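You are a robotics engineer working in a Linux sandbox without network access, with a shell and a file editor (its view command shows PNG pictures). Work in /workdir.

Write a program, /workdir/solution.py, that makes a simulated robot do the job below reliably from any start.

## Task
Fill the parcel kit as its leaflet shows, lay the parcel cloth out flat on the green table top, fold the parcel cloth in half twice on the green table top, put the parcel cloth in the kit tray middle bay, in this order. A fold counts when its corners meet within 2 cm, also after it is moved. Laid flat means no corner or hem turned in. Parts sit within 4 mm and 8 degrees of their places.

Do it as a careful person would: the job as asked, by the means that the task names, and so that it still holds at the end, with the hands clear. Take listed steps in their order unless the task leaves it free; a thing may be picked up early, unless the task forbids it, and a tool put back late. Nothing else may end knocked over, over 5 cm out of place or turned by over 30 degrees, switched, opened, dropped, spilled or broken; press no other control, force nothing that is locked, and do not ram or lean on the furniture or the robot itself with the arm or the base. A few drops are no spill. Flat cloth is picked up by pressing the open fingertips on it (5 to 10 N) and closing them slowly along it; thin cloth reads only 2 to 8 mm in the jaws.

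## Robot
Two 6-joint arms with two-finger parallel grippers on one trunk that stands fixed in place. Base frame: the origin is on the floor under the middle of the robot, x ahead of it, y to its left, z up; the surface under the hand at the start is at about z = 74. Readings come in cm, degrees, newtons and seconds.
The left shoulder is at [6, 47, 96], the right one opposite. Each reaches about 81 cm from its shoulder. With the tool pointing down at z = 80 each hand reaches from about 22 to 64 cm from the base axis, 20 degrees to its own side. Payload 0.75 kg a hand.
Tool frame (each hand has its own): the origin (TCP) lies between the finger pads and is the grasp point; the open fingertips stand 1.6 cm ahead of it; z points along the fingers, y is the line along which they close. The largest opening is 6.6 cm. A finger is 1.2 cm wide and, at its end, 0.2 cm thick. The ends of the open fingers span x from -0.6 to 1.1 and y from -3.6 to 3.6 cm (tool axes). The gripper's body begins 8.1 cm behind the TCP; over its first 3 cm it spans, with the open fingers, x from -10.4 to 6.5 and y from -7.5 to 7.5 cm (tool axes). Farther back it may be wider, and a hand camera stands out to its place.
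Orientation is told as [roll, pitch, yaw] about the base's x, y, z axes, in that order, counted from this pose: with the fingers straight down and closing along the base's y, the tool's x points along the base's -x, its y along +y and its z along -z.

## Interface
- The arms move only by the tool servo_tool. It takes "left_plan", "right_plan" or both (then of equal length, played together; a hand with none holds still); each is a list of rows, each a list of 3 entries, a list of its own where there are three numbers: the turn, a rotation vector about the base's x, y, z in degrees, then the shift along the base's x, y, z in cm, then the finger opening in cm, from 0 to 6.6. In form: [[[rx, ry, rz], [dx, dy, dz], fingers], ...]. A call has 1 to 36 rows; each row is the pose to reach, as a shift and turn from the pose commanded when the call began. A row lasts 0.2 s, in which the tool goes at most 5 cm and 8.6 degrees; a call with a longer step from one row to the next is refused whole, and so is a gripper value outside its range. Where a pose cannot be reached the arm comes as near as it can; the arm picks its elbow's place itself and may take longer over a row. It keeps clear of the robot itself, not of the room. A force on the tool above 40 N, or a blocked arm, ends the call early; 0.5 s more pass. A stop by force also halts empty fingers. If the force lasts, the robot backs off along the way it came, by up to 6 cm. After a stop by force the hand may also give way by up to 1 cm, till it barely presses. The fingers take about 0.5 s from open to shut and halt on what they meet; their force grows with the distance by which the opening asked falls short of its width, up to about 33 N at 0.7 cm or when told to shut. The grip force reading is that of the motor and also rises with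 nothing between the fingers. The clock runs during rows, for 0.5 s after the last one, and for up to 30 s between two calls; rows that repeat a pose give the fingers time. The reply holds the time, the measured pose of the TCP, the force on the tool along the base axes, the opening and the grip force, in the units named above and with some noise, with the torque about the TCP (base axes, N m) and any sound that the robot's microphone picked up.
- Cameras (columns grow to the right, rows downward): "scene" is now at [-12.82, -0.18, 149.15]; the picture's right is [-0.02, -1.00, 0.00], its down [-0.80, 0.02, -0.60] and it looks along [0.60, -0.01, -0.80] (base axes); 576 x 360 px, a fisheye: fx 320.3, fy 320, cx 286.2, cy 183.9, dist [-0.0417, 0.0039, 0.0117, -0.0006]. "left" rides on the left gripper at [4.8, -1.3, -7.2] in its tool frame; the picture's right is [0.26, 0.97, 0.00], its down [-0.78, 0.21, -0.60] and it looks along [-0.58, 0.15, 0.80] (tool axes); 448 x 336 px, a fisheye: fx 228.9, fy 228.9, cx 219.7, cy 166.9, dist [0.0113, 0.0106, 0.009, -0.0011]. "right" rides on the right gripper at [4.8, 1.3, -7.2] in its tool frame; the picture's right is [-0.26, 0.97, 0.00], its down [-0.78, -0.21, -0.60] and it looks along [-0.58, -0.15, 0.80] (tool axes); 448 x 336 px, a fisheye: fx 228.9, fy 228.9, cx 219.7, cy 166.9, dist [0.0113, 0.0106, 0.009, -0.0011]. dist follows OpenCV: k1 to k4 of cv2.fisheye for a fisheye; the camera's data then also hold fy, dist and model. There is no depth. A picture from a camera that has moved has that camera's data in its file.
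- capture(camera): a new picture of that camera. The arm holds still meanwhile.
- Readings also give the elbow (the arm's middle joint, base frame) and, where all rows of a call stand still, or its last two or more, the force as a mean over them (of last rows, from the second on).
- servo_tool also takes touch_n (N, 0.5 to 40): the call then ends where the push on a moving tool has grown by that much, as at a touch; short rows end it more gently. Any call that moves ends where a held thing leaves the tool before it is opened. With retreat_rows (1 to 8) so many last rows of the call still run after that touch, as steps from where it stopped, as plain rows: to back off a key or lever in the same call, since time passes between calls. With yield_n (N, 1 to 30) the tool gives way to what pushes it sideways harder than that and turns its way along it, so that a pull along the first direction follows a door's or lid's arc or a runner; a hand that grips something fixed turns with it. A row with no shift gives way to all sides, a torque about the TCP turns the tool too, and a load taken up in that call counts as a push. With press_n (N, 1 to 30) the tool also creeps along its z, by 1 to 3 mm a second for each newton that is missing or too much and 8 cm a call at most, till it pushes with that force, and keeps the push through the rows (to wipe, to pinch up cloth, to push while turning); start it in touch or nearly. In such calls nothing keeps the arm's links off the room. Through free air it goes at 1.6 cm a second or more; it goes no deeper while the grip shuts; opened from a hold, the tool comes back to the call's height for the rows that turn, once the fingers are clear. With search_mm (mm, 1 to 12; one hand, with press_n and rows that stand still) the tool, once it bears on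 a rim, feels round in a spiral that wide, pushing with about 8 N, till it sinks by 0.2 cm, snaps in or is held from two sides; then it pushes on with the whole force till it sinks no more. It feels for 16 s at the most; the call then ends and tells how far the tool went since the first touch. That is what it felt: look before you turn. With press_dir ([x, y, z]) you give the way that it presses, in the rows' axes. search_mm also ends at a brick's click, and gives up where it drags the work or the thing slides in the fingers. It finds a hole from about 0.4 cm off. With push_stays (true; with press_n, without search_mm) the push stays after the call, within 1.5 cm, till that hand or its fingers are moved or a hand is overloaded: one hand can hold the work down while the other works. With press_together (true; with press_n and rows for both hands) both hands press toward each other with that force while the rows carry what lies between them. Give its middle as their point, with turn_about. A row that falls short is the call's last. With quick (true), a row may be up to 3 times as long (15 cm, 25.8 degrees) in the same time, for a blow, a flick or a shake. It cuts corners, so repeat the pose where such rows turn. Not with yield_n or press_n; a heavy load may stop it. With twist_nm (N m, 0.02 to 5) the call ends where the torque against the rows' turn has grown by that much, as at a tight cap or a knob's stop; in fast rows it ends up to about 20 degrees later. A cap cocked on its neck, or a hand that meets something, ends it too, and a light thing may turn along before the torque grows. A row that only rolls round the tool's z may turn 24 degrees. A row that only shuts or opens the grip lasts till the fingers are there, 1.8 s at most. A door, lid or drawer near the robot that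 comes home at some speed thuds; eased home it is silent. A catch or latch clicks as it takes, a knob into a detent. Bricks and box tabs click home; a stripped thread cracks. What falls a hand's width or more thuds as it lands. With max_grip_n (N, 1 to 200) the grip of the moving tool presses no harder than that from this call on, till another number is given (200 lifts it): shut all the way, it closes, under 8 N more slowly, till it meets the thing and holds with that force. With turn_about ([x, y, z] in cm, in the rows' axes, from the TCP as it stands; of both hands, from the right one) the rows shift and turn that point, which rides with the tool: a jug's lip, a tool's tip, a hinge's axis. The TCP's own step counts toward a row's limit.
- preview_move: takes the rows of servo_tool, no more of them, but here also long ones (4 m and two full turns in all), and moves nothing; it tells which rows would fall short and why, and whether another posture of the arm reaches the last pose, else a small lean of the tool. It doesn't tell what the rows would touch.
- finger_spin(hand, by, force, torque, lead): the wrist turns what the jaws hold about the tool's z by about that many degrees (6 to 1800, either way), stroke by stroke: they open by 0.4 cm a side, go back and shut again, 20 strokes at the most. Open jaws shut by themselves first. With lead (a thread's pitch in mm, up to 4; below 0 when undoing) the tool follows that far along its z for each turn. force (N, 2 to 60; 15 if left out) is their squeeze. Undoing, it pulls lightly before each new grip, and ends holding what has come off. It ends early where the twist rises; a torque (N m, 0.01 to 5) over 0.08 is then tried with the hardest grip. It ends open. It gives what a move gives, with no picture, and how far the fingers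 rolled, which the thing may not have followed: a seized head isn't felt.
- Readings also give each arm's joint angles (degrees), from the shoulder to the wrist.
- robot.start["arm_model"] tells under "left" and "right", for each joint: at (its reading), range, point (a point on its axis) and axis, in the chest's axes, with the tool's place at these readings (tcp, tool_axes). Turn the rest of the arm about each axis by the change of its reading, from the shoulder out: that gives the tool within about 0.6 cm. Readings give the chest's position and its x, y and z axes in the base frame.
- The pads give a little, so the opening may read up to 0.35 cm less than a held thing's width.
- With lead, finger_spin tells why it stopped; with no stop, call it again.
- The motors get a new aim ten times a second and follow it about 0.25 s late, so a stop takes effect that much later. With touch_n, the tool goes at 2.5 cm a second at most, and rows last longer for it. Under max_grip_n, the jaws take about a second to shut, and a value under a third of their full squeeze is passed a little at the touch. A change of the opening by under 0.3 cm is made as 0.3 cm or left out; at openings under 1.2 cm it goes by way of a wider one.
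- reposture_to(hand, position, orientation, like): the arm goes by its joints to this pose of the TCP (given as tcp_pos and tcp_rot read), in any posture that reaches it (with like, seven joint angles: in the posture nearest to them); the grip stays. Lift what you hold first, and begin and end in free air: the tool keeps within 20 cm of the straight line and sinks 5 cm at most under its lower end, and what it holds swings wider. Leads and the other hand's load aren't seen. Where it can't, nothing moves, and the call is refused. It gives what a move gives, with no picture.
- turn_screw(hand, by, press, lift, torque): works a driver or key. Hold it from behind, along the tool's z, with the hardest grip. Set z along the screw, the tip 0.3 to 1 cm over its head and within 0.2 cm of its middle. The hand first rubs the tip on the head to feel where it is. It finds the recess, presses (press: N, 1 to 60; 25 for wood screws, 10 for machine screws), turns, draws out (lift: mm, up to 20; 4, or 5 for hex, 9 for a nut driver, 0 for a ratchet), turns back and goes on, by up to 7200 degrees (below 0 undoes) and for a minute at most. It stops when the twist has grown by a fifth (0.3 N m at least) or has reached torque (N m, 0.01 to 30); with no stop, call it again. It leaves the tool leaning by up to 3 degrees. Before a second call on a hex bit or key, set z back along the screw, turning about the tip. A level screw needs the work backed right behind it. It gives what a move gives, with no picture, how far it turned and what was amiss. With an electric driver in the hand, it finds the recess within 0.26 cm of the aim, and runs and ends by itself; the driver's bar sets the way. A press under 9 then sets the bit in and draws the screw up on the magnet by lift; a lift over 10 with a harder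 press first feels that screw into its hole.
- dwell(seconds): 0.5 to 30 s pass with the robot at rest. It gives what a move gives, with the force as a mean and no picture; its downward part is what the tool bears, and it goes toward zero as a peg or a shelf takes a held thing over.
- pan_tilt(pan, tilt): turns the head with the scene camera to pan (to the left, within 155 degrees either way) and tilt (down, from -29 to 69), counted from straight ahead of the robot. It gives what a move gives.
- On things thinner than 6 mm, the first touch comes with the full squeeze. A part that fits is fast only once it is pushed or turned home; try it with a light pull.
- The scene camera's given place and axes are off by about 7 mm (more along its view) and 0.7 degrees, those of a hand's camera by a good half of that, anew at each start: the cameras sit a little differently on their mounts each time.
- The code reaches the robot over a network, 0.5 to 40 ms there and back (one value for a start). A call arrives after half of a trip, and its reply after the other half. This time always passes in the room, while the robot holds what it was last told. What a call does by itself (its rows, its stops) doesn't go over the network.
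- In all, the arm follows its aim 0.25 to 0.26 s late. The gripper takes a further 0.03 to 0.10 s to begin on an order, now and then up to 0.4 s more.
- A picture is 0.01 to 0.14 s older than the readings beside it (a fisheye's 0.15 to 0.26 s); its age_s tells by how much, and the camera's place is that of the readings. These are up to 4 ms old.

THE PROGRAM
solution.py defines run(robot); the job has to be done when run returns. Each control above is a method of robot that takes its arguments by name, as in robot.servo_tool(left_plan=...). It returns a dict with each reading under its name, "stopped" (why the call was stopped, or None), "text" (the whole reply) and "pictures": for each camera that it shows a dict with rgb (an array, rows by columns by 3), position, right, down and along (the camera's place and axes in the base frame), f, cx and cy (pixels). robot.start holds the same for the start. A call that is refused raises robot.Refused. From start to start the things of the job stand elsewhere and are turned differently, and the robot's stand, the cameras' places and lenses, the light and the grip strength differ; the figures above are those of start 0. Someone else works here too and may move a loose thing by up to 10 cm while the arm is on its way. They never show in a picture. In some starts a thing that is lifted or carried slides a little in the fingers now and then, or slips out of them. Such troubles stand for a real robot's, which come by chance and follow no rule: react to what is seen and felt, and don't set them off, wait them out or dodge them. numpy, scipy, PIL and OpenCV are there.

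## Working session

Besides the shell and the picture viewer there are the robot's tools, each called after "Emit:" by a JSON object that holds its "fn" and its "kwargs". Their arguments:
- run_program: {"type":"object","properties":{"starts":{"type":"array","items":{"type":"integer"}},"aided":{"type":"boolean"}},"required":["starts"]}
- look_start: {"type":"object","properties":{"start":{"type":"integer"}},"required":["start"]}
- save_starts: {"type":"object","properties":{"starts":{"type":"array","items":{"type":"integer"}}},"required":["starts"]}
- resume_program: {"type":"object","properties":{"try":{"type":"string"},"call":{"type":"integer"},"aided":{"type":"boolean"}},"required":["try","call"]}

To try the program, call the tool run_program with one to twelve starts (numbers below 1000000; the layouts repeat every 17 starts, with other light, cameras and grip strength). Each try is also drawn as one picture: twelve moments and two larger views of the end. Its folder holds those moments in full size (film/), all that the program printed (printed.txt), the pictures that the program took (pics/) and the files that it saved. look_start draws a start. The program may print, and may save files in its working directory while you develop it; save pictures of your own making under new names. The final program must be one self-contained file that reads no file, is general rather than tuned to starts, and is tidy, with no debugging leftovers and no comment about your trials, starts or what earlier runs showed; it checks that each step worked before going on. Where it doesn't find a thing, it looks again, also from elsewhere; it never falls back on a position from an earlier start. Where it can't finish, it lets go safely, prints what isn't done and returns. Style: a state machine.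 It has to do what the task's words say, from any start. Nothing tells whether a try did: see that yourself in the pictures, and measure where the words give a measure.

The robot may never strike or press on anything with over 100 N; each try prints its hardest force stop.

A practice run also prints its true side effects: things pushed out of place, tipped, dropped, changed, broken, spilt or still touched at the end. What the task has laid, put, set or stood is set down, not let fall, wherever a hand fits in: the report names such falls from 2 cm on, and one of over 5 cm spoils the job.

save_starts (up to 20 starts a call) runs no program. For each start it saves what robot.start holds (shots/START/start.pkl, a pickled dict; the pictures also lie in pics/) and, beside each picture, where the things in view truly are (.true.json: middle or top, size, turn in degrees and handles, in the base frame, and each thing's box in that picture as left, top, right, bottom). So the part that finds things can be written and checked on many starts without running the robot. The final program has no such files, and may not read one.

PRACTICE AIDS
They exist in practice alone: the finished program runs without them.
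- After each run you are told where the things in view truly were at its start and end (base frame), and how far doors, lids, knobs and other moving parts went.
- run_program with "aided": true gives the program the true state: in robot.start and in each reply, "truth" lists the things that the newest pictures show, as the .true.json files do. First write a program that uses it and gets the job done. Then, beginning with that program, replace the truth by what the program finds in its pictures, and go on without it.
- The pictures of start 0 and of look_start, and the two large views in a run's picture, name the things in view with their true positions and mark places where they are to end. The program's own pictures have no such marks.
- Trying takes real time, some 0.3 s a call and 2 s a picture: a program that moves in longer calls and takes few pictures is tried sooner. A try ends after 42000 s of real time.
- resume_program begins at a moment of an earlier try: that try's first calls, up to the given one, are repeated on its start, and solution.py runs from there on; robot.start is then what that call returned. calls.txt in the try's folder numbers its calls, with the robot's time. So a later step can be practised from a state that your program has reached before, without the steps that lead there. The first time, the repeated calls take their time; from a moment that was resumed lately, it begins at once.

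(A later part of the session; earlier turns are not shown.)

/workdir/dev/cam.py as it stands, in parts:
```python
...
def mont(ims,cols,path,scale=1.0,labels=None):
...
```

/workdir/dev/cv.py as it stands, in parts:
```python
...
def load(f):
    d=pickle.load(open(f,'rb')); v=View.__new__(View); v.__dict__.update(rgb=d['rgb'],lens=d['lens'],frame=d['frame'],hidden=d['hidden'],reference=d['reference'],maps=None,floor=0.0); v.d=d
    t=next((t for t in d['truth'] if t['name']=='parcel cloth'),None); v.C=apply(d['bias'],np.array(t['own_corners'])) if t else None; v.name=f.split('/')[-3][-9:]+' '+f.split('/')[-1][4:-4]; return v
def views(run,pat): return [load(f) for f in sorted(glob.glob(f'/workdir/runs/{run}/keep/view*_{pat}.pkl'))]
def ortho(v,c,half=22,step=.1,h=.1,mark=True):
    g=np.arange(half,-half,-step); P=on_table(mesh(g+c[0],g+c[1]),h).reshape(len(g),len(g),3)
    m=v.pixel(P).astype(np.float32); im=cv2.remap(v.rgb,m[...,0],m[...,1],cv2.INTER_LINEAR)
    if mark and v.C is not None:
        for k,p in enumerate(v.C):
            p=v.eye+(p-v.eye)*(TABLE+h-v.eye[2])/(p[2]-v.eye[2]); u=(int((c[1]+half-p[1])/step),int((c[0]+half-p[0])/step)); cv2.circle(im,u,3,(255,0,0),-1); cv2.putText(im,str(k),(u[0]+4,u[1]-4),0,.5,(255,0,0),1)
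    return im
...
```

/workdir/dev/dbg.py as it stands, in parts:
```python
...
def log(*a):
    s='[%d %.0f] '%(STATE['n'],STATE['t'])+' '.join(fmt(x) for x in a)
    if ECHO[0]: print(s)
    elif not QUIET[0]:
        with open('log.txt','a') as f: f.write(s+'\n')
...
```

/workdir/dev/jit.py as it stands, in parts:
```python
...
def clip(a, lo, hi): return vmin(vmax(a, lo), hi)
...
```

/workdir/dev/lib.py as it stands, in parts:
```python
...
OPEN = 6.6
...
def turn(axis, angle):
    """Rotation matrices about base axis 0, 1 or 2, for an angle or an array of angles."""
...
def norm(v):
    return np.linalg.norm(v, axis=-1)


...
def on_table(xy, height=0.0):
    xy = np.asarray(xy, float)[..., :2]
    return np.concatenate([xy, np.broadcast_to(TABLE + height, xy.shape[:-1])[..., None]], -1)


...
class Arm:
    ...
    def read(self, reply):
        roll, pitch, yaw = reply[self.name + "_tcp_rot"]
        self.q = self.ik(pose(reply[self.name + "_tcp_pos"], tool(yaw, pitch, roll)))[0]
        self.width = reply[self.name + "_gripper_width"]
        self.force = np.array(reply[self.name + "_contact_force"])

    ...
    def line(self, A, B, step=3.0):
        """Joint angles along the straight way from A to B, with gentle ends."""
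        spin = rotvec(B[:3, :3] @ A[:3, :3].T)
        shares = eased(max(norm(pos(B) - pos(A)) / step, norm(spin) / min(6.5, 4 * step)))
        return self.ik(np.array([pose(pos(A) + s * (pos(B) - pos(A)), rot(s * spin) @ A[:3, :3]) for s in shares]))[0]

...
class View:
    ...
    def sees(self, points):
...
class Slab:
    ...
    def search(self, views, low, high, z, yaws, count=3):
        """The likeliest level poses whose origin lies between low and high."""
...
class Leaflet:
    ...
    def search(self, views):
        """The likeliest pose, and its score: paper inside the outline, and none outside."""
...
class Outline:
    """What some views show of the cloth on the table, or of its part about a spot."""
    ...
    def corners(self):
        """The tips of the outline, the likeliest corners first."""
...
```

```bash
cd /workdir; grep -n "def fold" -B32 -A50 src_014/h_cloth.py | cut -c1-160 | sed -n 1,100p | grep -n -i -E "centre|miss|undo|shift|take|hems|edge" ; grep -h -E "true offsets|lifted" runs/014_start*/log.txt | grep -B1 "true offsets" | cut -c1-250 | grep -v '^--' | head -60
```

```text
3:214-                hands.take(plan[0], 4.2)
34:245-        """Ways to fold: which hand takes which end of the crease, and where the cloth is laid and trails to."""
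55:266-            centres = middle + shares[:, None] * (way[0] - middle)
56:267-            centres[:, 2] = TABLE + np.array([0.5 * length] + [length + 3.2] * 3)
57:268-            stops[arm] = np.vstack([centres + turn(2, shares * swivel) @ (point - middle),
61:272-    def drift(self, edges, points, across, gathered):
62:273-        """At these points of the crease: how far the middle between the free edges has moved, and each edge inward."""
64:275-        for a, b in edges:
70:281-        a, b = np.mean(edges, 0)
81:292-        middle, edges = quad.mean(0), np.array([quad[[0, 3]], quad[[1, 2]]])
82:293-        length, width = edges[1].mean(0) - edges[0].mean(0), (edges[:, 1] - edges[:, 0]).mean(0)
[360 691] lifted (0.20)
[384 745] crease 0 (-0.29 0.02) [2.55 1.8 ] true offsets [[16.84, -17.16], [18.82, -19.34]]
[387 747] lifted (0.22)
[394 760] crease 1 (-0.23 0.12) [3.7  1.76] true offsets [[14.9, -15.15], [18.9, -19.61]]
[397 762] lifted (0.22 0.20)
[418 812] crease 0 (1.05 0.06) [1.4  2.58] true offsets [[], [12.08, -11.75, -13.89, 11.36]]
[421 814] lifted (0.39)
[429 824] crease 1 (1.36 0.17) [1.56 2.7 ] true offsets [[], [11.92, -11.74, -13.87, 11.09]]
[432 826] lifted (0.31)
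[439 834] crease 2 (-0.02 -0.01) [2.35 2.82] true offsets [[], [12.11, -12.12, -14.14, 11.0]]
[443 838] lifted (0.28)
[450 856] crease 3 (-0.66 -0.70) [3.73 4.08] true offsets [[], [11.67, -9.9, -12.74, 10.65]]
[453 858] lifted (0.34 0.34)
[460 872] crease 4 (0.06 0.11) [5.03 5.44] true offsets [[], [9.42, -9.95, -11.99, 9.49]]
[396 746] lifted (0.24)
[423 803] crease 0 (0.31 -0.93) [1.67 3.62] true offsets [[17.89, -18.75], [17.05, -15.2]]
[426 805] lifted (0.72 0.20)
[434 830] crease 1 (-0.12 0.92) [2.55 4.6 ] true offsets [[17.64, -17.43], [14.15, -16.33]]
[437 831] lifted (0.28)
[444 846] crease 2 (0.01 0.60) [2.68 5.16] true offsets [[17.59, -17.52], [13.56, -15.58]]
[447 847] lifted (0.24)
[454 862] crease 3 (0.23 0.58) [2.69 5.57] true offsets [[17.62, -17.51], [13.09, -15.19]]
[457 863] lifted (0.24)
[464 882] crease 4 (-0.03 0.60) [2.92 6.2 ] true offsets [[17.68, -17.51], [11.28, -14.2]]
[465 894] lifted (0.20 0.25)
[488 958] crease 0 (-0.22 0.29) [2.38 2.06] true offsets [[17.88, -18.02], [18.28, -17.83]]
[491 960] lifted (0.22)
[498 974] crease 1 (-0.43 0.27) [2.36 2.79] true offsets [[17.97, -18.01], [17.24, -17.04]]
[501 976] lifted (0.25)
[508 994] crease 2 (0.27 0.36) [2.84 2.91] true offsets [[15.78, -18.22], [17.28, -17.03]]
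[511 996] lifted (0.22 0.22)
[532 1051] crease 0 (0.20 0.02) [1.59 1.89] true offsets [[], [-12.9, 11.55, 11.72, -13.93]]
[413 774] lifted (0.20)
[450 842] crease 0 (0.95 -0.56) [1.92 2.98] true offsets [[18.32, -18.64], [17.11, -16.71]]
[453 844] lifted (0.70 0.24)
[460 857] crease 1 (0.63 0.04) [2.95 4.14] true offsets [[18.02, -17.26], [15.06, -16.17]]
[463 858] lifted (0.22)
[470 867] crease 2 (-0.28 0.30) [4.36 4.31] true offsets [[16.16, -14.72], [15.44, -16.7]]
[473 869] lifted (0.26 0.26)
[494 921] crease 0 (-0.08 -0.04) [2.75 2.75] true offsets [[], [-12.77, 9.45, 11.18, -13.29]]
```

```bash
cd /workdir; for s in 75 82 76; do echo == $s; grep -E "XP|lifted" runs/021_start$s/log.txt | sed -n '/XP before/,$p' | cut -c1-330 | head -17; done
```

```text
== 75
[632 1327] XP before spread 41.5 (3d 41.5) rel ((0.60 20.70 0.80) (-0.40 20.60 0.20) (-0.80 -20.80 0.20) (0.50 -20.50 1.70)) mean [28.26 14.03]
[638 1339] lifted 0 ((left 4.60 0.38) (right 4.60 0.26))
[639 1339] XP taken spread 36.8 (3d 36.8) rel ((-0.00 18.10 0.80) (-0.40 18.50 0.20) (-0.10 -18.30 1.30) (0.60 -18.20 2.20)) mean [28.12 15.45] tool ((l 2 (1.90 -0.20 -0.40)) (l 3 (0.90 -0.00 -1.00))) (0.38 0.26)
[641 1345] XP aim spread 5.6 (3d 8.2) rel ((-1.10 2.20 0.80) (-1.50 2.50 0.20) (0.80 -2.50 5.50) (1.70 -2.20 6.20)) mean [26.76  4.49] corner [25.41  7.18] tool ((l 0 (4.80 5.60 1.90)) (l 2 (1.90 -0.20 -0.50)) (l 3 (0.80 -0.00 -1.00))) (0.38 0.26)
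[645 1353] XP folded spread 1.9 (3d 2.3) rel ((0.50 0.40 0.30) (-0.00 0.50 0.20) (-0.60 -1.20 1.70) (0.20 0.20 1.50)) mean [25.26  6.63]
[655 1373] XP packet spread 1.6 (3d 2.1) rel ((0.30 -0.50 0.30) (-0.20 -0.40 0.10) (-0.00 1.00 1.60) (-0.20 -0.10 0.30)) mean [25.48  9.25]
[655 1373] XP VARIANT across
[658 1381] XP s-before spread 1.6 (3d 2.1) rel ((0.30 -0.50 0.30) (-0.20 -0.40 0.10) (-0.00 1.00 1.60) (-0.20 -0.10 0.30)) mean [25.48  9.25]
[664 1396] lifted 0 ((right 6.60 0.68))
[666 1398] XP s-lifted spread 2.1 (3d 2.6) rel ((0.40 -0.60 10.00) (0.80 0.20 9.40) (-1.00 0.90 11.20) (-0.20 -0.50 10.90)) mean [29.19  5.22] tool ((r 0 (-2.10 0.10 -1.00)) (r 1 (-2.20 -0.80 -0.40)) (r 2 (-4.10 -0.30 -2.20)) (r 3 (-2.60 0.40 -2.00))) (6.60 0.68)
[668 1405] XP s-hanging spread 1.7 (3d 3.3) rel ((-0.60 -0.00 35.70) (0.50 -0.80 34.50) (0.80 0.80 37.40) (-0.70 0.10 36.80)) mean [ 22.94 -44.2 ] tool ((r 0 (-1.70 0.30 -1.00)) (r 1 (-1.50 -1.00 0.30)) (r 2 (-3.40 -0.30 -2.30)) (r 3 (-1.80 0.40 -2.10))) (6.60 0.65)
[670 1412] XP s-landed spread 2.2 (3d 3.6) rel ((-0.70 0.00 3.80) (0.20 -1.10 2.20) (1.00 0.90 5.10) (-0.50 0.20 4.90)) mean [ 40.71 -32.9 ] tool ((r 0 (-1.50 0.10 -1.40)) (r 1 (-1.20 -1.20 0.20)) (r 2 (-3.30 -0.70 -2.70)) (r 3 (-1.80 0.00 -2.50))) (6.60 0.65)
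[673 1416] XP s-opened spread 3.2 (3d 4.0) rel ((-0.50 -0.50 2.90) (-1.10 -0.80 1.30) (1.50 1.00 3.60) (0.10 0.30 3.10)) mean [ 41.11 -32.26]
[678 1428] XP s-patted spread 3.7 (3d 3.7) rel ((-0.40 -0.60 1.00) (-1.50 -0.70 0.60) (1.90 0.70 0.50) (0.10 0.60 0.50)) mean [ 40.93 -32.8 ]
[680 1433] XP stowed spread 3.7 (3d 3.7) rel ((-0.40 -0.60 1.00) (-1.50 -0.70 0.60) (1.90 0.70 0.50) (0.10 0.60 0.50)) mean [ 40.93 -32.8 ]
== 82
[457 913] XP before spread 41.3 (3d 41.3) rel ((1.60 20.00 0.50) (-0.50 20.20 0.10) (-1.30 -21.10 0.60) (0.20 -19.10 0.30)) mean [28.92 14.84]
[462 923] lifted 0 ((left 4.60 0.30) (right 4.60 0.27))
[463 923] XP taken spread 36.7 (3d 36.9) rel ((1.20 18.20 0.50) (-0.90 18.40 0.10) (-1.00 -18.30 2.10) (0.80 -18.30 3.10)) mean [29.34 16.2 ] tool ((l 2 (1.80 0.20 -0.70)) (l 3 (-0.30 0.30 -0.80))) (0.30 0.27)
[465 929] XP aim spread 5.2 (3d 8.0) rel ((0.90 2.50 0.50) (-1.30 2.20 0.10) (-0.70 -2.40 5.50) (1.10 -2.30 6.20)) mean [28.17  4.84] corner [26.85  7.54] tool ((l 0 (2.10 5.60 3.80)) (l 1 (4.20 5.40 3.40)) (l 2 (1.70 0.30 -0.90)) (l 3 (-0.30 0.20 -0.80))) (0.30 0.26)
[469 936] XP folded spread 2.5 (3d 2.5) rel ((1.20 0.90 0.30) (-1.20 0.30 0.10) (-0.50 -0.80 0.80) (0.60 -0.40 1.50)) mean [27.99  6.39]
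[480 962] XP packet spread 2.6 (3d 2.6) rel ((1.40 0.70 0.30) (-1.10 -0.00 0.10) (-0.40 -0.80 0.60) (0.10 0.10 1.80)) mean [27.76  6.59]
[480 962] XP VARIANT vee
[483 966] XP s-before spread 2.6 (3d 2.6) rel ((1.40 0.70 0.30) (-1.10 -0.00 0.10) (-0.40 -0.80 0.60) (0.10 0.10 1.80)) mean [27.76  6.59]
[488 977] lifted 0 ((right 6.60 0.63))
[490 979] XP s-lifted spread 2.7 (3d 3.2) rel ((1.30 1.00 7.50) (-0.60 -0.70 5.70) (-0.20 -1.20 7.90) (-0.50 0.90 7.40)) mean [34.75 -1.38] tool ((r 0 (-1.40 0.30 0.30)) (r 1 (1.20 0.90 2.10)) (r 2 (1.30 0.20 -0.10)) (r 3 (-0.20 1.70 0.40))) (6.60 0.63)
[492 983] XP s-hanging spread 2.8 (3d 3.3) rel ((1.40 0.80 30.10) (-0.40 -0.50 27.70) (-0.60 -1.20 30.00) (-0.50 1.00 29.70)) mean [ 41.04 -14.72] tool ((r 0 (-1.40 0.20 0.30)) (r 1 (1.20 0.70 2.20)) (r 2 (1.40 0.10 -0.10)) (r 3 (-0.10 1.70 0.30))) (6.60 0.61)
[494 989] XP s-landed spread 2.8 (3d 3.1) rel ((1.60 0.70 1.30) (-1.10 -0.20 0.10) (-0.30 -1.30 1.20) (-0.30 0.90 1.10)) mean [33.76  2.24] tool ((r 0 (-1.40 0.30 0.30)) (r 1 (1.30 1.60 0.90)) (r 2 (1.40 0.10 -0.10)) (r 3 (-0.10 1.70 0.10))) (6.60 0.61)
[497 993] XP s-opened spread 2.8 (3d 2.8) rel ((1.20 1.20 0.10) (0.30 -1.50 0.10) (-0.70 -0.60 0.30) (-0.70 0.90 0.90)) mean [31.4   4.06]
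[502 1006] XP s-patted spread 3.3 (3d 3.5) rel ((0.80 1.40 0.10) (1.20 -1.80 0.10) (-1.30 -0.50 0.10) (-0.60 1.00 1.10)) mean [30.5   4.13]
[506 1011] XP packet spread 3.3 (3d 3.5) rel ((0.80 1.40 0.10) (1.20 -1.80 0.10) (-1.30 -0.50 0.10) (-0.60 1.00 1.10)) mean [30.5   4.13]
[506 1011] XP VARIANT abut
[509 1017] XP s-before spread 3.3 (3d 3.5) rel ((0.80 1.40 0.10) (1.20 -1.80 0.10) (-1.30 -0.50 0.10) (-0.60 1.00 1.10)) mean [30.5   4.13]
== 76
[413 760] XP before spread 42.4 (3d 42.4) rel ((-1.10 22.30 0.80) (1.70 16.90 0.10) (0.30 -20.10 0.90) (-0.90 -19.10 0.50)) mean [30.55 11.78]
[418 770] lifted 0 ((left 4.60 0.23) (right 4.60 0.29))
[428 789] lifted 1 ((left 5.10 0.25))
[429 789] XP taken spread 36.8 (3d 36.9) rel ((-2.10 19.60 0.90) (1.00 14.50 0.10) (0.60 -17.10 3.80) (0.50 -17.00 4.80)) mean [30.92 13.18] tool ((l 2 (-0.70 -0.00 -1.60)) (l 3 (-1.10 0.10 -2.60))) (0.25 0.27)
[431 796] XP aim spread 5.9 (3d 9.4) rel ((-3.20 3.00 0.80) (1.10 -1.10 0.10) (1.10 -1.10 7.40) (1.10 -0.70 8.30)) mean [29.53  3.32] corner [26.79  7.37] tool ((l 0 (5.40 5.10 2.20)) (l 1 (2.20 0.90 4.90)) (l 2 (-0.70 -0.10 -1.70)) (l 3 (-1.00 0.20 -2.60))) (0.25 0.27)
[435 802] XP folded spread 6.3 (3d 6.3) rel ((-1.80 1.00 0.10) (2.50 -3.60 0.10) (0.60 1.30 0.60) (-1.40 1.20 0.70)) mean [28.01  6.19]
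[446 824] XP packet spread 7.3 (3d 7.3) rel ((-1.60 0.50 0.10) (2.70 -4.10 0.10) (0.10 1.40 0.40) (-1.10 2.10 0.10)) mean [27.79  6.99]
[446 824] XP VARIANT across
[449 832] XP s-before spread 7.3 (3d 7.3) rel ((-1.60 0.50 0.10) (2.70 -4.10 0.10) (0.10 1.40 0.40) (-1.10 2.10 0.10)) mean [27.79  6.99]
[455 845] lifted 0 ((right 6.60 0.61))
[457 847] XP s-lifted spread 6.5 (3d 6.9) rel ((-1.80 0.60 8.10) (3.30 -3.40 7.40) (-0.60 1.30 9.10) (-1.00 1.60 9.60)) mean [31.28  3.53] tool ((r 0 (-3.40 0.70 -0.30)) (r 1 (3.00 0.40 0.40)) (r 2 (-2.90 -0.60 -1.30)) (r 3 (-3.40 -0.60 -1.80))) (6.57 0.61)
[459 854] XP s-hanging spread 5.7 (3d 7.2) rel ((0.20 1.90 34.40) (-2.70 -3.00 31.10) (1.10 0.30 35.10) (1.40 0.90 35.50)) mean [ 27.27 -49.36] tool ((r 0 (-3.20 1.10 -0.50)) (r 1 (3.00 -0.00 1.60)) (r 2 (-2.70 -0.60 -1.30)) (r 3 (-3.40 -0.40 -1.50))) (6.57 0.61)
[461 860] XP s-landed spread 6.1 (3d 6.3) rel ((0.40 1.60 1.90) (-3.50 -2.40 1.30) (1.40 0.10 2.80) (1.70 0.80 3.00)) mean [ 45.61 -37.87] tool ((r 0 (-3.20 1.10 -0.70)) (r 1 (2.40 1.30 -0.10)) (r 2 (-2.80 -0.70 -1.60)) (r 3 (-3.50 -0.40 -1.80))) (6.57 0.61)
[464 865] XP s-opened spread 6.5 (3d 6.6) rel ((0.40 1.00 0.80) (-3.80 -2.50 2.40) (1.70 0.50 1.50) (1.80 0.90 1.30)) mean [ 45.67 -37.15]
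[469 877] XP s-patted spread 7.0 (3d 7.3) rel ((-0.10 1.40 0.50) (-4.20 -2.50 2.60) (2.30 0.30 0.50) (2.10 0.80 0.50)) mean [ 45.97 -37.38]
[471 882] XP stowed spread 7.0 (3d 7.3) rel ((-0.10 1.40 0.50) (-4.20 -2.50 2.60) (2.30 0.30 0.50) (2.10 0.80 0.50)) mean [ 45.97 -37.38]
```

```bash
cd /workdir; for d in runs/018_start71 runs/019_start71 runs/020_start71; do echo == $d; grep -E "XP|lifted" $d/log.txt | cut -c1-300 | tail -9; done; grep -n "'end'" -A14 dev/e9.py | cut -c1-220 | head -30
```

```text
== runs/018_start71
[259 514] XP landed spread 4.2 (3d 5.1) rel ((-0.10 -1.60 1.90) (-0.00 -1.80 3.10) (0.70 2.20 0.10) (-0.50 1.30 0.10)) mean [27.81  9.58] tool ((l 0 (1.30 0.10 -0.80)) (l 1 (0.90 0.20 -1.90)) (l 2 (1.20 3.30 2.20)) (l 3 (2.30 2.40 1.60)))
[263 519] XP folded spread 1.4 (3d 2.4) rel ((-0.10 -0.20 2.40) (-0.10 0.30 1.90) (0.60 0.40 0.20) (-0.50 -0.40 0.20)) mean [27.77 11.28] tool ()
[271 533] XP wiped spread 1.4 (3d 1.5) rel ((-0.10 0.20 1.40) (-0.10 0.20 1.20) (0.70 0.30 0.10) (-0.40 -0.70 0.20)) mean [27.65 11.73] tool ()
[275 539] XP stow end (P(35.45 -3.96 75.79|x -178.9|z -0.001 0.070 -0.998) P(23.66 -47.73 92.25|x -90.9|z -0.397 -0.041 -0.917) P(40.22 -47.90 77.25|x -90.9|z -0.397 -0.041 -0.917)) tray P(33.68 -48.13 77.00|x -0.6|z 0.000 0.000 1.000)
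[282 554] lifted 0 ((right 5.50 0.36))
[284 554] XP s-taken spread 1.5 (3d 1.5) rel ((-0.10 0.10 1.30) (-0.10 0.20 1.10) (0.70 0.40 0.10) (-0.40 -0.70 0.20)) mean [27.65 11.33] tool ()
[289 564] XP s-hanging spread 6.3 (3d 7.1) rel ((-1.30 -2.30 3.80) (-1.10 -1.00 2.70) (1.30 -0.20 3.10) (1.20 3.50 0.50)) mean [ 20.19 -53.6 ] tool ()
[292 568] XP s-landed spread 6.0 (3d 6.1) rel ((0.70 -2.20 1.50) (0.10 -1.40 1.50) (0.00 -0.20 0.50) (-0.90 3.70 0.60)) mean [ 23.01 -53.77] tool ()
[296 574] XP stowed spread 6.0 (3d 6.1) rel ((0.70 -2.20 1.50) (0.10 -1.40 1.50) (0.00 -0.20 0.50) (-0.90 3.70 0.60)) mean [ 23.01 -53.77] tool ()
== runs/019_start71
[271 534] XP wiped spread 1.6 (3d 2.0) rel ((-0.40 -0.10 1.30) (-0.40 0.10 1.10) (1.00 0.60 0.10) (-0.20 -0.50 0.20)) mean [27.97  8.45] tool ()
[276 539] XP tips in ear ((0.60 -0.30) (0.50 -0.20) (1.00 1.20) (1.10 -0.40))
[276 539] XP stow (P(30.85 5.76 76.00|x -140.1|z 0.257 0.120 -0.959) P(23.05 -55.90 97.95|x 125.1|z 0.000 0.000 -1.000) P(41.06 -43.23 77.28|x 127.1|z -0.401 -0.303 -0.864)) tray P(33.68 -48.13 77.00|x -0.6|z 0.000 0.000 1.000)
[284 557] lifted 0 ((right 4.80 0.42))
[286 557] XP s-taken spread 1.5 (3d 3.2) rel ((-0.60 -0.40 5.80) (0.50 0.50 4.80) (0.70 0.40 2.90) (-0.60 -0.50 3.10)) mean [30.1   6.11] tool ((r 0 (0.20 0.10 -3.60)) (r 1 (-0.80 0.30 -2.30)) (r 2 (-0.40 0.20 -0.40)) (r 3 (1.00 0.20 -1.10)))
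[290 566] XP s-hanging spread 1.4 (3d 3.4) rel ((-0.70 0.20 39.20) (0.30 -0.50 38.10) (0.60 -0.40 36.10) (-0.20 0.70 36.60)) mean [ 21.33 -56.61] tool ((r 0 (0.70 0.10 -3.60)) (r 1 (-0.30 0.20 -2.30)) (r 2 (-0.30 0.20 -0.30)) (r 3 (1.00 0.20 -0.90)))
[293 573] XP s-landed spread 2.1 (3d 3.5) rel ((0.60 0.90 4.90) (0.60 -0.40 3.80) (-0.40 -0.90 2.10) (-0.80 0.40 2.50)) mean [ 41.12 -42.75] tool ((r 0 (0.60 0.30 -3.70)) (r 1 (-0.50 0.20 -2.40)) (r 2 (-0.30 0.10 -0.30)) (r 3 (1.00 0.20 -0.90)))
[297 578] XP stowed spread 2.0 (3d 3.1) rel ((-0.30 0.90 3.60) (0.30 0.50 2.80) (0.80 -0.80 1.60) (-0.90 -0.50 0.90)) mean [ 42.56 -41.19] tool ()
[304 591] XP s-wiped spread 2.2 (3d 3.2) rel ((0.00 0.80 3.10) (0.40 0.30 2.50) (0.90 -0.50 0.90) (-1.30 -0.50 0.50)) mean [ 44.8  -39.41] tool ()
== runs/020_start71
[271 533] XP wiped spread 1.6 (3d 1.7) rel ((-0.20 0.10 1.20) (-0.40 -0.00 1.00) (0.90 0.50 0.10) (-0.30 -0.50 0.10)) mean [27.57  8.06] tool ()
[276 538] XP tips from pinch ((-3.40 -0.00) (-3.40 -0.20) (-2.90 1.00) (-3.00 -0.50))
[276 538] XP stow (P(29.66 5.85 75.67|x 134.5|z -0.097 0.099 -0.990) P(22.40 -55.91 98.74|x 43.6|z -0.054 0.201 -0.978) P(40.77 -43.56 76.70|x 44.1|z 0.000 0.000 -1.000)) tray P(33.68 -48.13 77.00|x -0.6|z 0.000 0.000 1.000)
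[284 561] lifted 0 ((right 6.40 0.56))
[286 561] XP s-taken spread 1.2 (3d 2.1) rel ((-0.50 0.30 4.40) (0.00 -0.10 4.00) (0.50 -0.20 3.40) (-0.00 0.00 2.40)) mean [27.52  7.93] tool ((r 0 (3.20 -0.20 -2.00)) (r 1 (2.50 -0.00 -1.70)) (r 2 (2.00 0.30 -1.20)) (r 3 (2.40 -0.00 -0.10)))
[290 570] XP s-hanging spread 7.1 (3d 26.7) rel ((1.00 -1.30 37.90) (0.40 -1.80 37.50) (0.30 -1.90 36.80) (-1.80 4.90 12.10)) mean [ 22.42 -53.14] tool ((r 0 (3.20 -0.20 -2.10)) (r 1 (2.40 -0.20 -1.70)) (r 2 (2.20 -0.00 -1.10)))
[293 577] XP s-landed spread 14.5 (3d 14.7) rel ((3.40 2.20 3.10) (2.90 1.60 2.70) (2.80 1.40 2.10) (-9.00 -5.30 0.50)) mean [ 39.62 -43.24] tool ((r 0 (3.20 -0.20 -2.10)) (r 1 (2.40 -0.10 -1.70)) (r 2 (2.20 -0.10 -1.10)))
[297 592] XP stowed spread 15.6 (3d 15.6) rel ((3.60 2.70 1.60) (3.70 1.00 0.50) (2.90 1.10 0.60) (-10.10 -4.80 0.50)) mean [ 40.71 -43.72] tool ()
[303 603] XP patted spread 15.6 (3d 15.6) rel ((3.60 2.40 0.50) (3.80 1.30 0.50) (2.60 1.20 0.50) (-10.10 -5.00 0.50)) mean [ 40.74 -43.55] tool ()
154:            if time.time() - t0 > 60 * cap and name not in ('finish', 'check') or name == dbg.V.get('stop'): log('TIME UP'); dbg.status('end'); return 'done'
155-            try:
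156-                n = f(job); log('did', name, 'min', (time.time() - t0) / 60)
157-                if name == 'survey': bias(job); n = 'clear'
158-                return n
159-            except Retry:
160-                if name in ('fold2', 'stow', 'check'): log('XP failed', traceback.format_exc()[-200:]); return 'done'
161-                raise
162-            except Exception as e:
163-                log('EXCEPTION', traceback.format_exc()); return 'done'
164-        return g
165-    Job.STATES = {k: wrap_state(k, f) for k, f in (Job.STATES | {'clear': clear, 'fold2': fold2, 'stow': stow, 'inspect': inspect, 'finish': lambda job: 'done'} | EXTRA).items()}
166-    Job.PATIENCE = {'kit': 20, 'cloth': 30}; job.run(state); log('REAL MIN', (time.time() - t0) / 60, 'cpu', time.process_time())
167-EXTRA = {}
168-def V(k, d=None): return dbg.V.get(k, d)
```

```bash
cd /workdir
cd dev; cat t40.py; cat > t44.py <<'E'
from cv import *
import re,os
H=[]
for d in sorted(glob.glob('/workdir/runs/0[12][4-9,1]_start*')):
    run=os.path.basename(d)
    try: L=open(d+'/log.txt').read()
    except: continue
    m=re.search(r'STATE spread CHECKPOINT (\d+)',L)
    if not m: continue
    n=int(m.group(1)); a=[int(x) for x in re.findall(r'STATE inspect CHECKPOINT (\d+)',L) if int(x)<n]
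    if not a: continue
    vs=[v for v in views(run,'v-*') if a[-1]<int(v.name.split()[1][:4])<=n]
    if len(vs)<3 or vs[0].C is None or 'leaflet' not in vs[0].d: continue
    sc=[v for v in vs if not v.d['arm']][-1:]; vs=sc+[v for v in vs if v.d['arm']]
    s=int(run.split('start')[1]); front=22 if s%17 in (1,4,6,8,9,12,14,16) else 17.9
    o=Outline(vs,front); H.append((run,o,vs,vs[-1].C))
    print(run,s%17,len(vs),'area %.0f'%o.area,np.round([norm(H[-1][3][i]-H[-1][3][j]) for i,j in ((0,3),(0,1),(3,2),(1,2))],1),[round(min(norm(k.point[:2]-c[:2]) for k in o.corners()[:7]),1) for c in vs[-1].C])
pickle.dump(H,open('/tmp/heaps.pkl','wb'))
E
python3 t44.py
```

```text
# close top views of the first heap
from cv import *
dbg.ECHO[0]=False; dbg.QUIET[0]=True
ims=[];names=[]
for s in (75,76,77,78,80,81,82,83,84,85,86):
    fs=sorted(glob.glob(f'/workdir/runs/021_start{s}/keep/view*_v-*.pkl'))[:6]
    vs=[load(f) for f in fs]; vs=[v for v in vs if v.d['arm'] and v.C is not None]
    C=vs[0].C; c=(C[0]+C[3]+C[1])/3
    vs=[v for v in vs if norm(v.C-C).max()<.5]
    v=min(vs,key=lambda v:norm(v.eye-C[0])+100*(not v.sees(C[0][None])[0]))
    u=v.pixel(c[None])[0]; k=norm(v.eye-c)/v.lens[0]*15/200
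    w=15/norm(v.eye-c)*v.lens[0]
    M=np.array([[w/200,0,u[0]-w],[0,w/200,u[1]-w]]); im=cv2.warpAffine(v.rgb,M,(400,400),flags=cv2.INTER_CUBIC|cv2.WARP_INVERSE_MAP)
    for j,p in enumerate(v.pixel(C)):
        q=((p-(u-w))*200/w).astype(int); cv2.circle(im,tuple(q.tolist()),2,(255,0,0),-1); cv2.putText(im,str(j),(int(q[0])+4,int(q[1])-4),0,.5,(255,0,0),1)
    ims.append(im); names.append('%d d%.0f z%s'%(s,norm(v.eye-c),(C[:,2]-74).round(1)))
mont(ims,4,'/workdir/pics/a.png',1,names)
014_start17 0 3 area 390 [24.7 11.6 21.7 17.9] [np.float64(0.2), np.float64(2.8), np.float64(3.0), np.float64(0.1)]
014_start18 1 3 area 328 [13.9 13.2 22.4 14.4] [np.float64(0.5), np.float64(1.0), np.float64(1.1), np.float64(0.3)]
014_start19 2 3 area 368 [18.7 15.2 19.  16. ] [np.float64(0.4), np.float64(0.3), np.float64(3.3), np.float64(0.1)]
014_start20 3 3 area 415 [25.4 13.7 26.8 15. ] [np.float64(0.4), np.float64(11.0), np.float64(0.2), np.float64(0.1)]
014_start21 4 3 area 369 [17.2 11.7 24.4 18.1] [np.float64(1.9), np.float64(0.3), np.float64(1.6), np.float64(0.0)]
014_start22 5 5 area 311 [16.1 12.4 20.4 16.8] [np.float64(1.6), np.float64(1.8), np.float64(2.6), np.float64(0.2)]
014_start24 7 3 area 389 [20.6 12.4 20.2 16.2] [np.float64(0.3), np.float64(10.0), np.float64(3.6), np.float64(0.3)]
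014_start25 8 5 area 426 [18.8 11.9 20.1 18.5] [np.float64(0.2), np.float64(0.3), np.float64(4.9), np.float64(0.2)]
014_start26 9 3 area 362 [19.3 13.5 20.1 12.3] [np.float64(1.7), np.float64(2.5), np.float64(1.8), np.float64(0.1)]
014_start28 11 3 area 376 [20.  13.5 23.7 13. ] [np.float64(1.5), np.float64(6.0), np.float64(0.2), np.float64(2.4)]
014_start29 12 3 area 391 [20.3 12.2 23.3 15.4] [np.float64(0.5), np.float64(1.8), np.float64(1.5), np.float64(0.1)]
014_start31 14 3 area 376 [17.4 13.3 25.3 12.8] [np.float64(5.4), np.float64(0.7), np.float64(0.2), np.float64(0.2)]
015_start34 0 3 area 385 [24.7 11.6 21.7 17.7] [np.float64(0.1), np.float64(1.0), np.float64(2.8), np.float64(0.2)]
015_start35 1 3 area 328 [13.9 13.2 22.4 14.4] [np.float64(0.6), np.float64(0.9), np.float64(1.1), np.float64(0.1)]
015_start36 2 3 area 365 [18.7 15.2 19.  16. ] [np.float64(0.6), np.float64(0.4), np.float64(3.1), np.float64(0.1)]
015_start37 3 3 area 407 [23.6 14.2 26.8 14.9] [np.float64(0.2), np.float64(1.6), np.float64(0.1), np.float64(0.2)]
015_start39 5 5 area 323 [16.1 12.4 20.4 16.8] [np.float64(2.3), np.float64(1.9), np.float64(2.5), np.float64(0.3)]
015_start41 7 3 area 391 [20.6 12.4 20.2 16.2] [np.float64(0.4), np.float64(9.9), np.float64(3.5), np.float64(0.3)]
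015_start42 8 3 area 415 [18.7 12.  20.1 18.5] [np.float64(0.1), np.float64(0.3), np.float64(12.7), np.float64(0.2)]
015_start44 10 3 area 388 [19.6 12.9 24.  16.2] [np.float64(0.1), np.float64(1.1), np.float64(1.2), np.float64(0.1)]
015_start46 12 3 area 394 [20.3 12.2 23.3 15.4] [np.float64(0.5), np.float64(1.2), np.float64(1.8), np.float64(0.1)]
015_start47 13 3 area 383 [19.6 12.5 16.8 14.1] [np.float64(1.5), np.float64(1.3), np.float64(3.5), np.float64(1.9)]
015_start48 14 3 area 367 [17.4 13.1 25.2 14.2] [np.float64(3.7), np.float64(0.6), np.float64(0.2), np.float64(0.2)]
015_start50 16 3 area 347 [18.2 12.7 20.9 16.1] [np.float64(0.3), np.float64(0.5), np.float64(2.0), np.float64(0.2)]
016_start51 0 3 area 393 [24.8 11.6 21.7 17.7] [np.float64(0.2), np.float64(2.6), np.float64(2.9), np.float64(0.2)]
016_start52 1 3 area 330 [13.9 13.2 22.4 14.4] [np.float64(0.5), np.float64(0.9), np.float64(1.2), np.float64(0.2)]
016_start53 2 3 area 367 [18.7 15.2 19.  16. ] [np.float64(0.5), np.float64(0.4), np.float64(3.3), np.float64(0.2)]
016_start54 3 3 area 405 [23.6 14.2 26.8 14.9] [np.float64(0.1), np.float64(1.5), np.float64(0.1), np.float64(0.1)]
016_start55 4 3 area 359 [17.2 11.7 24.4 18.1] [np.float64(0.6), np.float64(0.3), np.float64(1.6), np.float64(0.2)]
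016_start56 5 5 area 317 [16.1 12.4 20.4 16.8] [np.float64(1.9), np.float64(1.9), np.float64(2.6), np.float64(0.3)]
016_start57 6 3 area 350 [16.7 13.  23.7 12.8] [np.float64(1.7), np.float64(0.5), np.float64(0.1), np.float64(0.2)]
016_start58 7 3 area 391 [20.6 12.4 20.2 16.2] [np.float64(0.2), np.float64(9.8), np.float64(3.6), np.float64(0.3)]
016_start59 8 5 area 425 [18.8 11.9 20.1 18.5] [np.float64(0.1), np.float64(0.3), np.float64(12.6), np.float64(0.1)]
016_start60 9 3 area 321 [16.3 12.5 19.8 13.3] [np.float64(2.9), np.float64(2.3), np.float64(1.8), np.float64(0.1)]
016_start61 10 3 area 412 [19.6 12.9 24.  16.2] [np.float64(0.2), np.float64(1.0), np.float64(1.1), np.float64(0.2)]
016_start62 11 3 area 360 [19.9 13.5 23.7 13. ] [np.float64(1.3), np.float64(5.9), np.float64(0.1), np.float64(0.1)]
017_start63 12 3 area 395 [20.3 12.2 23.3 15.4] [np.float64(0.5), np.float64(1.2), np.float64(1.7), np.float64(0.2)]
017_start64 13 3 area 378 [19.5 12.5 16.8 14.1] [np.float64(1.9), np.float64(1.2), np.float64(3.3), np.float64(2.1)]
017_start65 14 3 area 371 [17.7 13.  25.3 14.2] [np.float64(1.9), np.float64(0.6), np.float64(0.2), np.float64(0.1)]
017_start66 15 3 area 299 [14.3 14.  13.4 15.8] [np.float64(1.8), np.float64(0.2), np.float64(1.2), np.float64(7.8)]
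017_start67 16 3 area 345 [18.2 12.7 20.9 16.1] [np.float64(0.4), np.float64(0.6), np.float64(2.0), np.float64(0.2)]
017_start68 0 3 area 381 [24.3 12.  21.7 17.7] [np.float64(0.2), np.float64(2.6), np.float64(2.5), np.float64(0.2)]
017_start69 1 3 area 326 [13.9 13.2 22.4 14.4] [np.float64(0.6), np.float64(0.8), np.float64(1.1), np.float64(0.2)]
017_start70 2 3 area 366 [18.7 15.2 19.  16. ] [np.float64(0.5), np.float64(0.2), np.float64(3.2), np.float64(0.2)]
017_start71 3 3 area 405 [23.6 14.2 26.8 14.9] [np.float64(0.2), np.float64(1.3), np.float64(0.0), np.float64(0.1)]
017_start72 4 3 area 365 [17.2 11.7 24.4 18.1] [np.float64(1.1), np.float64(0.2), np.float64(1.5), np.float64(0.1)]
017_start73 5 5 area 311 [16.1 12.4 20.4 16.8] [np.float64(1.8), np.float64(1.8), np.float64(2.6), np.float64(0.2)]
017_start74 6 3 area 348 [16.7 13.  23.7 12.8] [np.float64(1.5), np.float64(0.1), np.float64(0.1), np.float64(0.3)]
021_start75 7 3 area 387 [20.6 12.4 20.2 16.2] [np.float64(0.2), np.float64(9.2), np.float64(3.4), np.float64(0.3)]
021_start76 8 3 area 413 [18.8 11.9 20.1 18.5] [np.float64(0.1), np.float64(0.3), np.float64(12.3), np.float64(0.1)]
021_start77 9 3 area 322 [16.3 12.5 19.8 13.3] [np.float64(5.4), np.float64(2.2), np.float64(1.6), np.float64(0.1)]
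021_start78 10 3 area 385 [19.6 12.9 24.  16.2] [np.float64(0.2), np.float64(1.0), np.float64(1.2), np.float64(0.1)]
021_start80 12 3 area 395 [20.3 12.2 23.3 15.4] [np.float64(0.5), np.float64(1.3), np.float64(1.7), np.float64(0.1)]
021_start81 13 3 area 380 [19.6 12.5 16.8 14.1] [np.float64(2.1), np.float64(0.9), np.float64(3.3), np.float64(1.9)]
021_start82 14 3 area 371 [17.7 13.  25.3 14.2] [np.float64(4.3), np.float64(0.7), np.float64(0.1), np.float64(0.1)]
021_start83 15 3 area 306 [14.3 14.  13.4 15.8] [np.float64(1.6), np.float64(0.2), np.float64(1.3), np.float64(7.8)]
021_start84 16 3 area 349 [18.2 12.7 20.9 16.1] [np.float64(0.7), np.float64(0.5), np.float64(2.1), np.float64(0.1)]
021_start85 0 3 area 385 [24.6 11.8 21.7 17.7] [np.float64(0.2), np.float64(2.5), np.float64(2.9), np.float64(0.2)]
021_start86 1 3 area 327 [13.9 13.2 22.4 14.4] [np.float64(0.3), np.float64(0.7), np.float64(1.1), np.float64(0.2)]
```

```bash
cd /workdir/dev; cat > t45.py <<'E'
from cv import *
H=pickle.load(open('/tmp/heaps.pkl','rb')); by={}
for h in H: by[int(h[0].split('start')[1])%17]=h
ims=[];names=[]
for l in sorted(by):
    run,o,vs,C=by[l]; c=on_table((o.rim.min(0)+o.rim.max(0))/2); R=16; st=R/150
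    hv=[v for v in vs if v.d['arm']]
    v=min(hv,key=lambda v:norm(v.eye-C[0])+100*(not v.sees(C[0][None])[0])+30*(1-v.sees(on_table(o.rim)).mean()))
    im=ortho(v,c,R,st,.15,False)[:300,:300].astype(np.float32); hi=np.percentile(im.mean(-1),97); im=np.ascontiguousarray(np.uint8(np.clip((im/hi)**1.8*245,0,255)))
    U=lambda p:(int(round((c[1]+R-p[1])/st)),int(round((c[0]+R-p[0])/st)))
    for j,p in enumerate(C): cv2.circle(im,U(p),2,(255,0,0),-1); cv2.putText(im,str(j),U(p-(1.5,0,0)),0,.45,(255,0,0),1)
    for k in o.corners()[:6]:
        cv2.line(im,U(k.point),U(k.point+2.3*turn(2,k.inward)[:,0]),(0,0,255),1); cv2.putText(im,'%d'%(100*k.score),U(k.point+(.6,0,0)),0,.4,(255,255,0),1)
    ims.append(im); names.append('L%d c%.0f,%.0f z%s'%(l,c[0],c[1],(C[:,2]-74).round(1)))
mont(ims,5,'/workdir/pics/a.png',1,names)
E
python3 t45.py
```

```text
(no output)
```

View /workdir/pics/a.png

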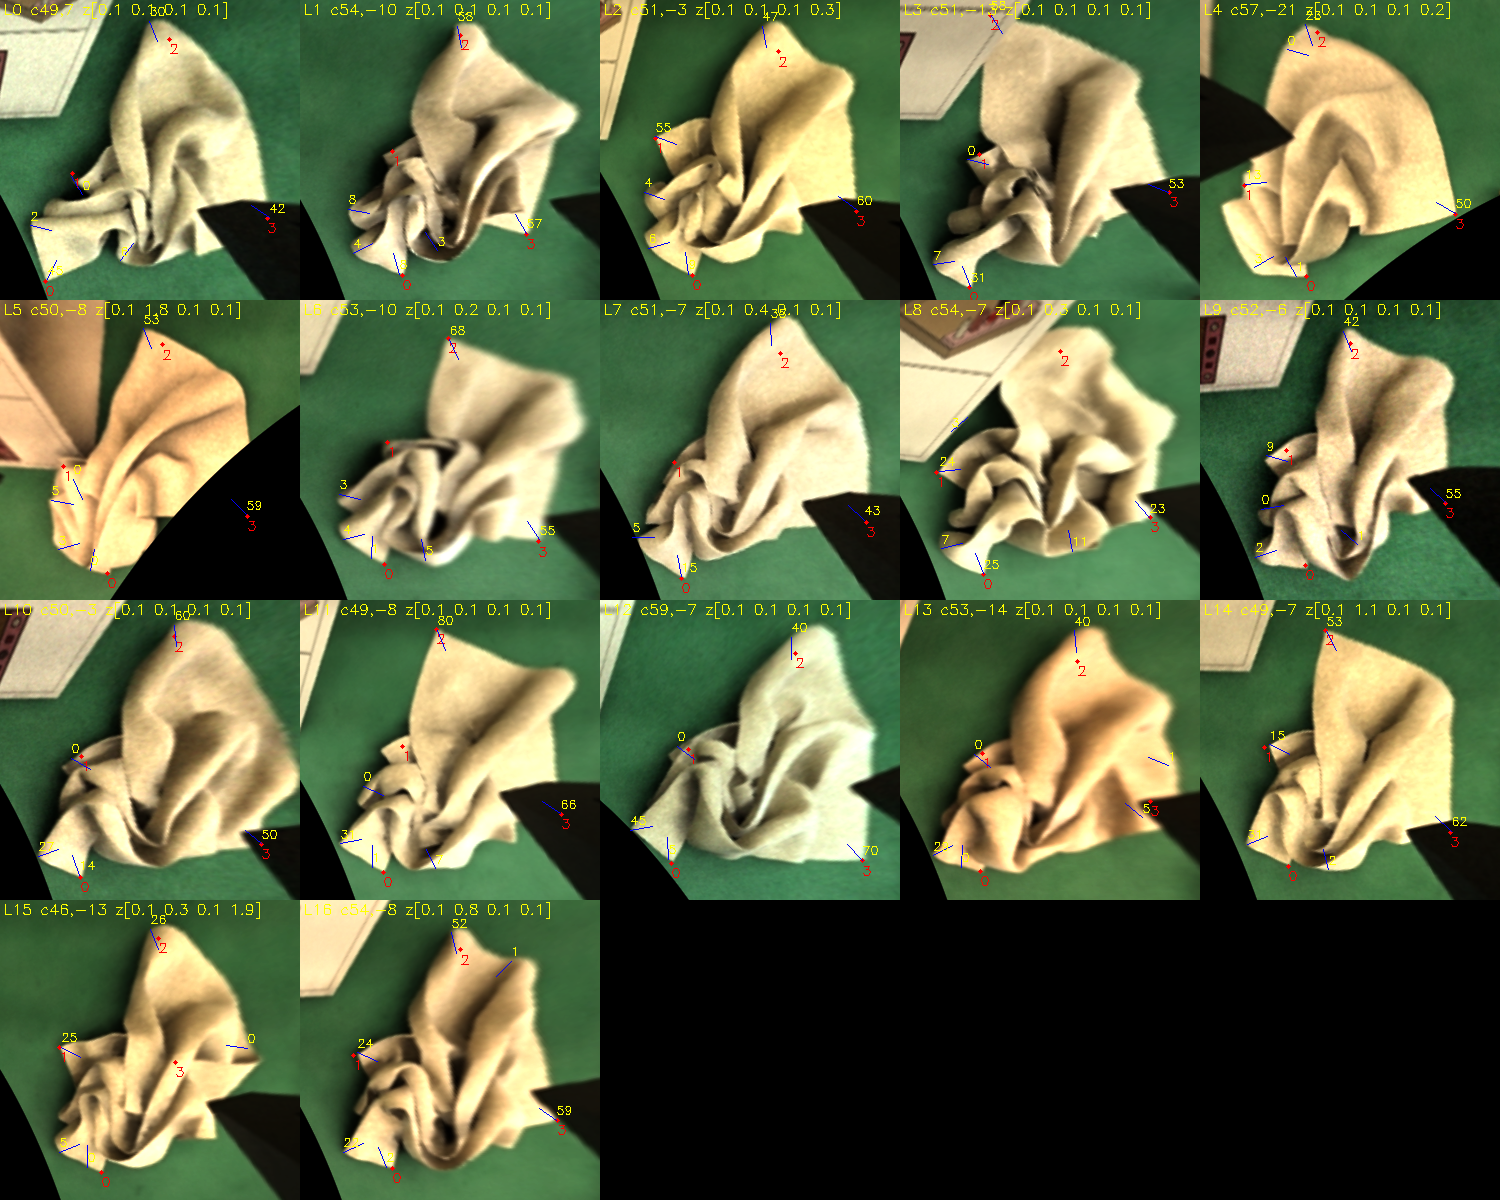

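```bash
cd /workdir/dev; cat > t46.py <<'E'
from cv import *
H=pickle.load(open('/tmp/heaps.pkl','rb')); by={}
for h in H: by[int(h[0].split('start')[1])%17]=h
ims=[];names=[]
for l in sorted(by):
    run,o,vs,C=by[l]; c=C[0]+(2,0,0); R=7; st=R/120
    hv=[v for v in vs if v.d['arm'] and v.sees(C[0][None])[0]]
    v=min(hv,key=lambda v:norm(v.eye-C[0]))
    im=ortho(v,c,R,st,.1,False)[:240,:240].astype(np.float32); hi=np.percentile(im.mean(-1),97); im=np.ascontiguousarray(np.uint8(np.clip((im/hi)**1.8*245,0,255)))
    U=lambda p:(int(round((c[1]+R-p[1])/st)),int(round((c[0]+R-p[0])/st)))
    for p in o.rim: cv2.circle(im,U(p),0,(0,0,255))
    cv2.circle(im,U(C[0]),2,(255,0,0),-1)
    ims.append(im); names.append('L%d %s e%s'%(l,[w.d['arm'][0] for w in hv],(v.eye-C[0]).round().astype(int)))
mont(ims,6,'/workdir/pics/a.png',1,names)
E
python3 t46.py
```

```text
(no output)
```

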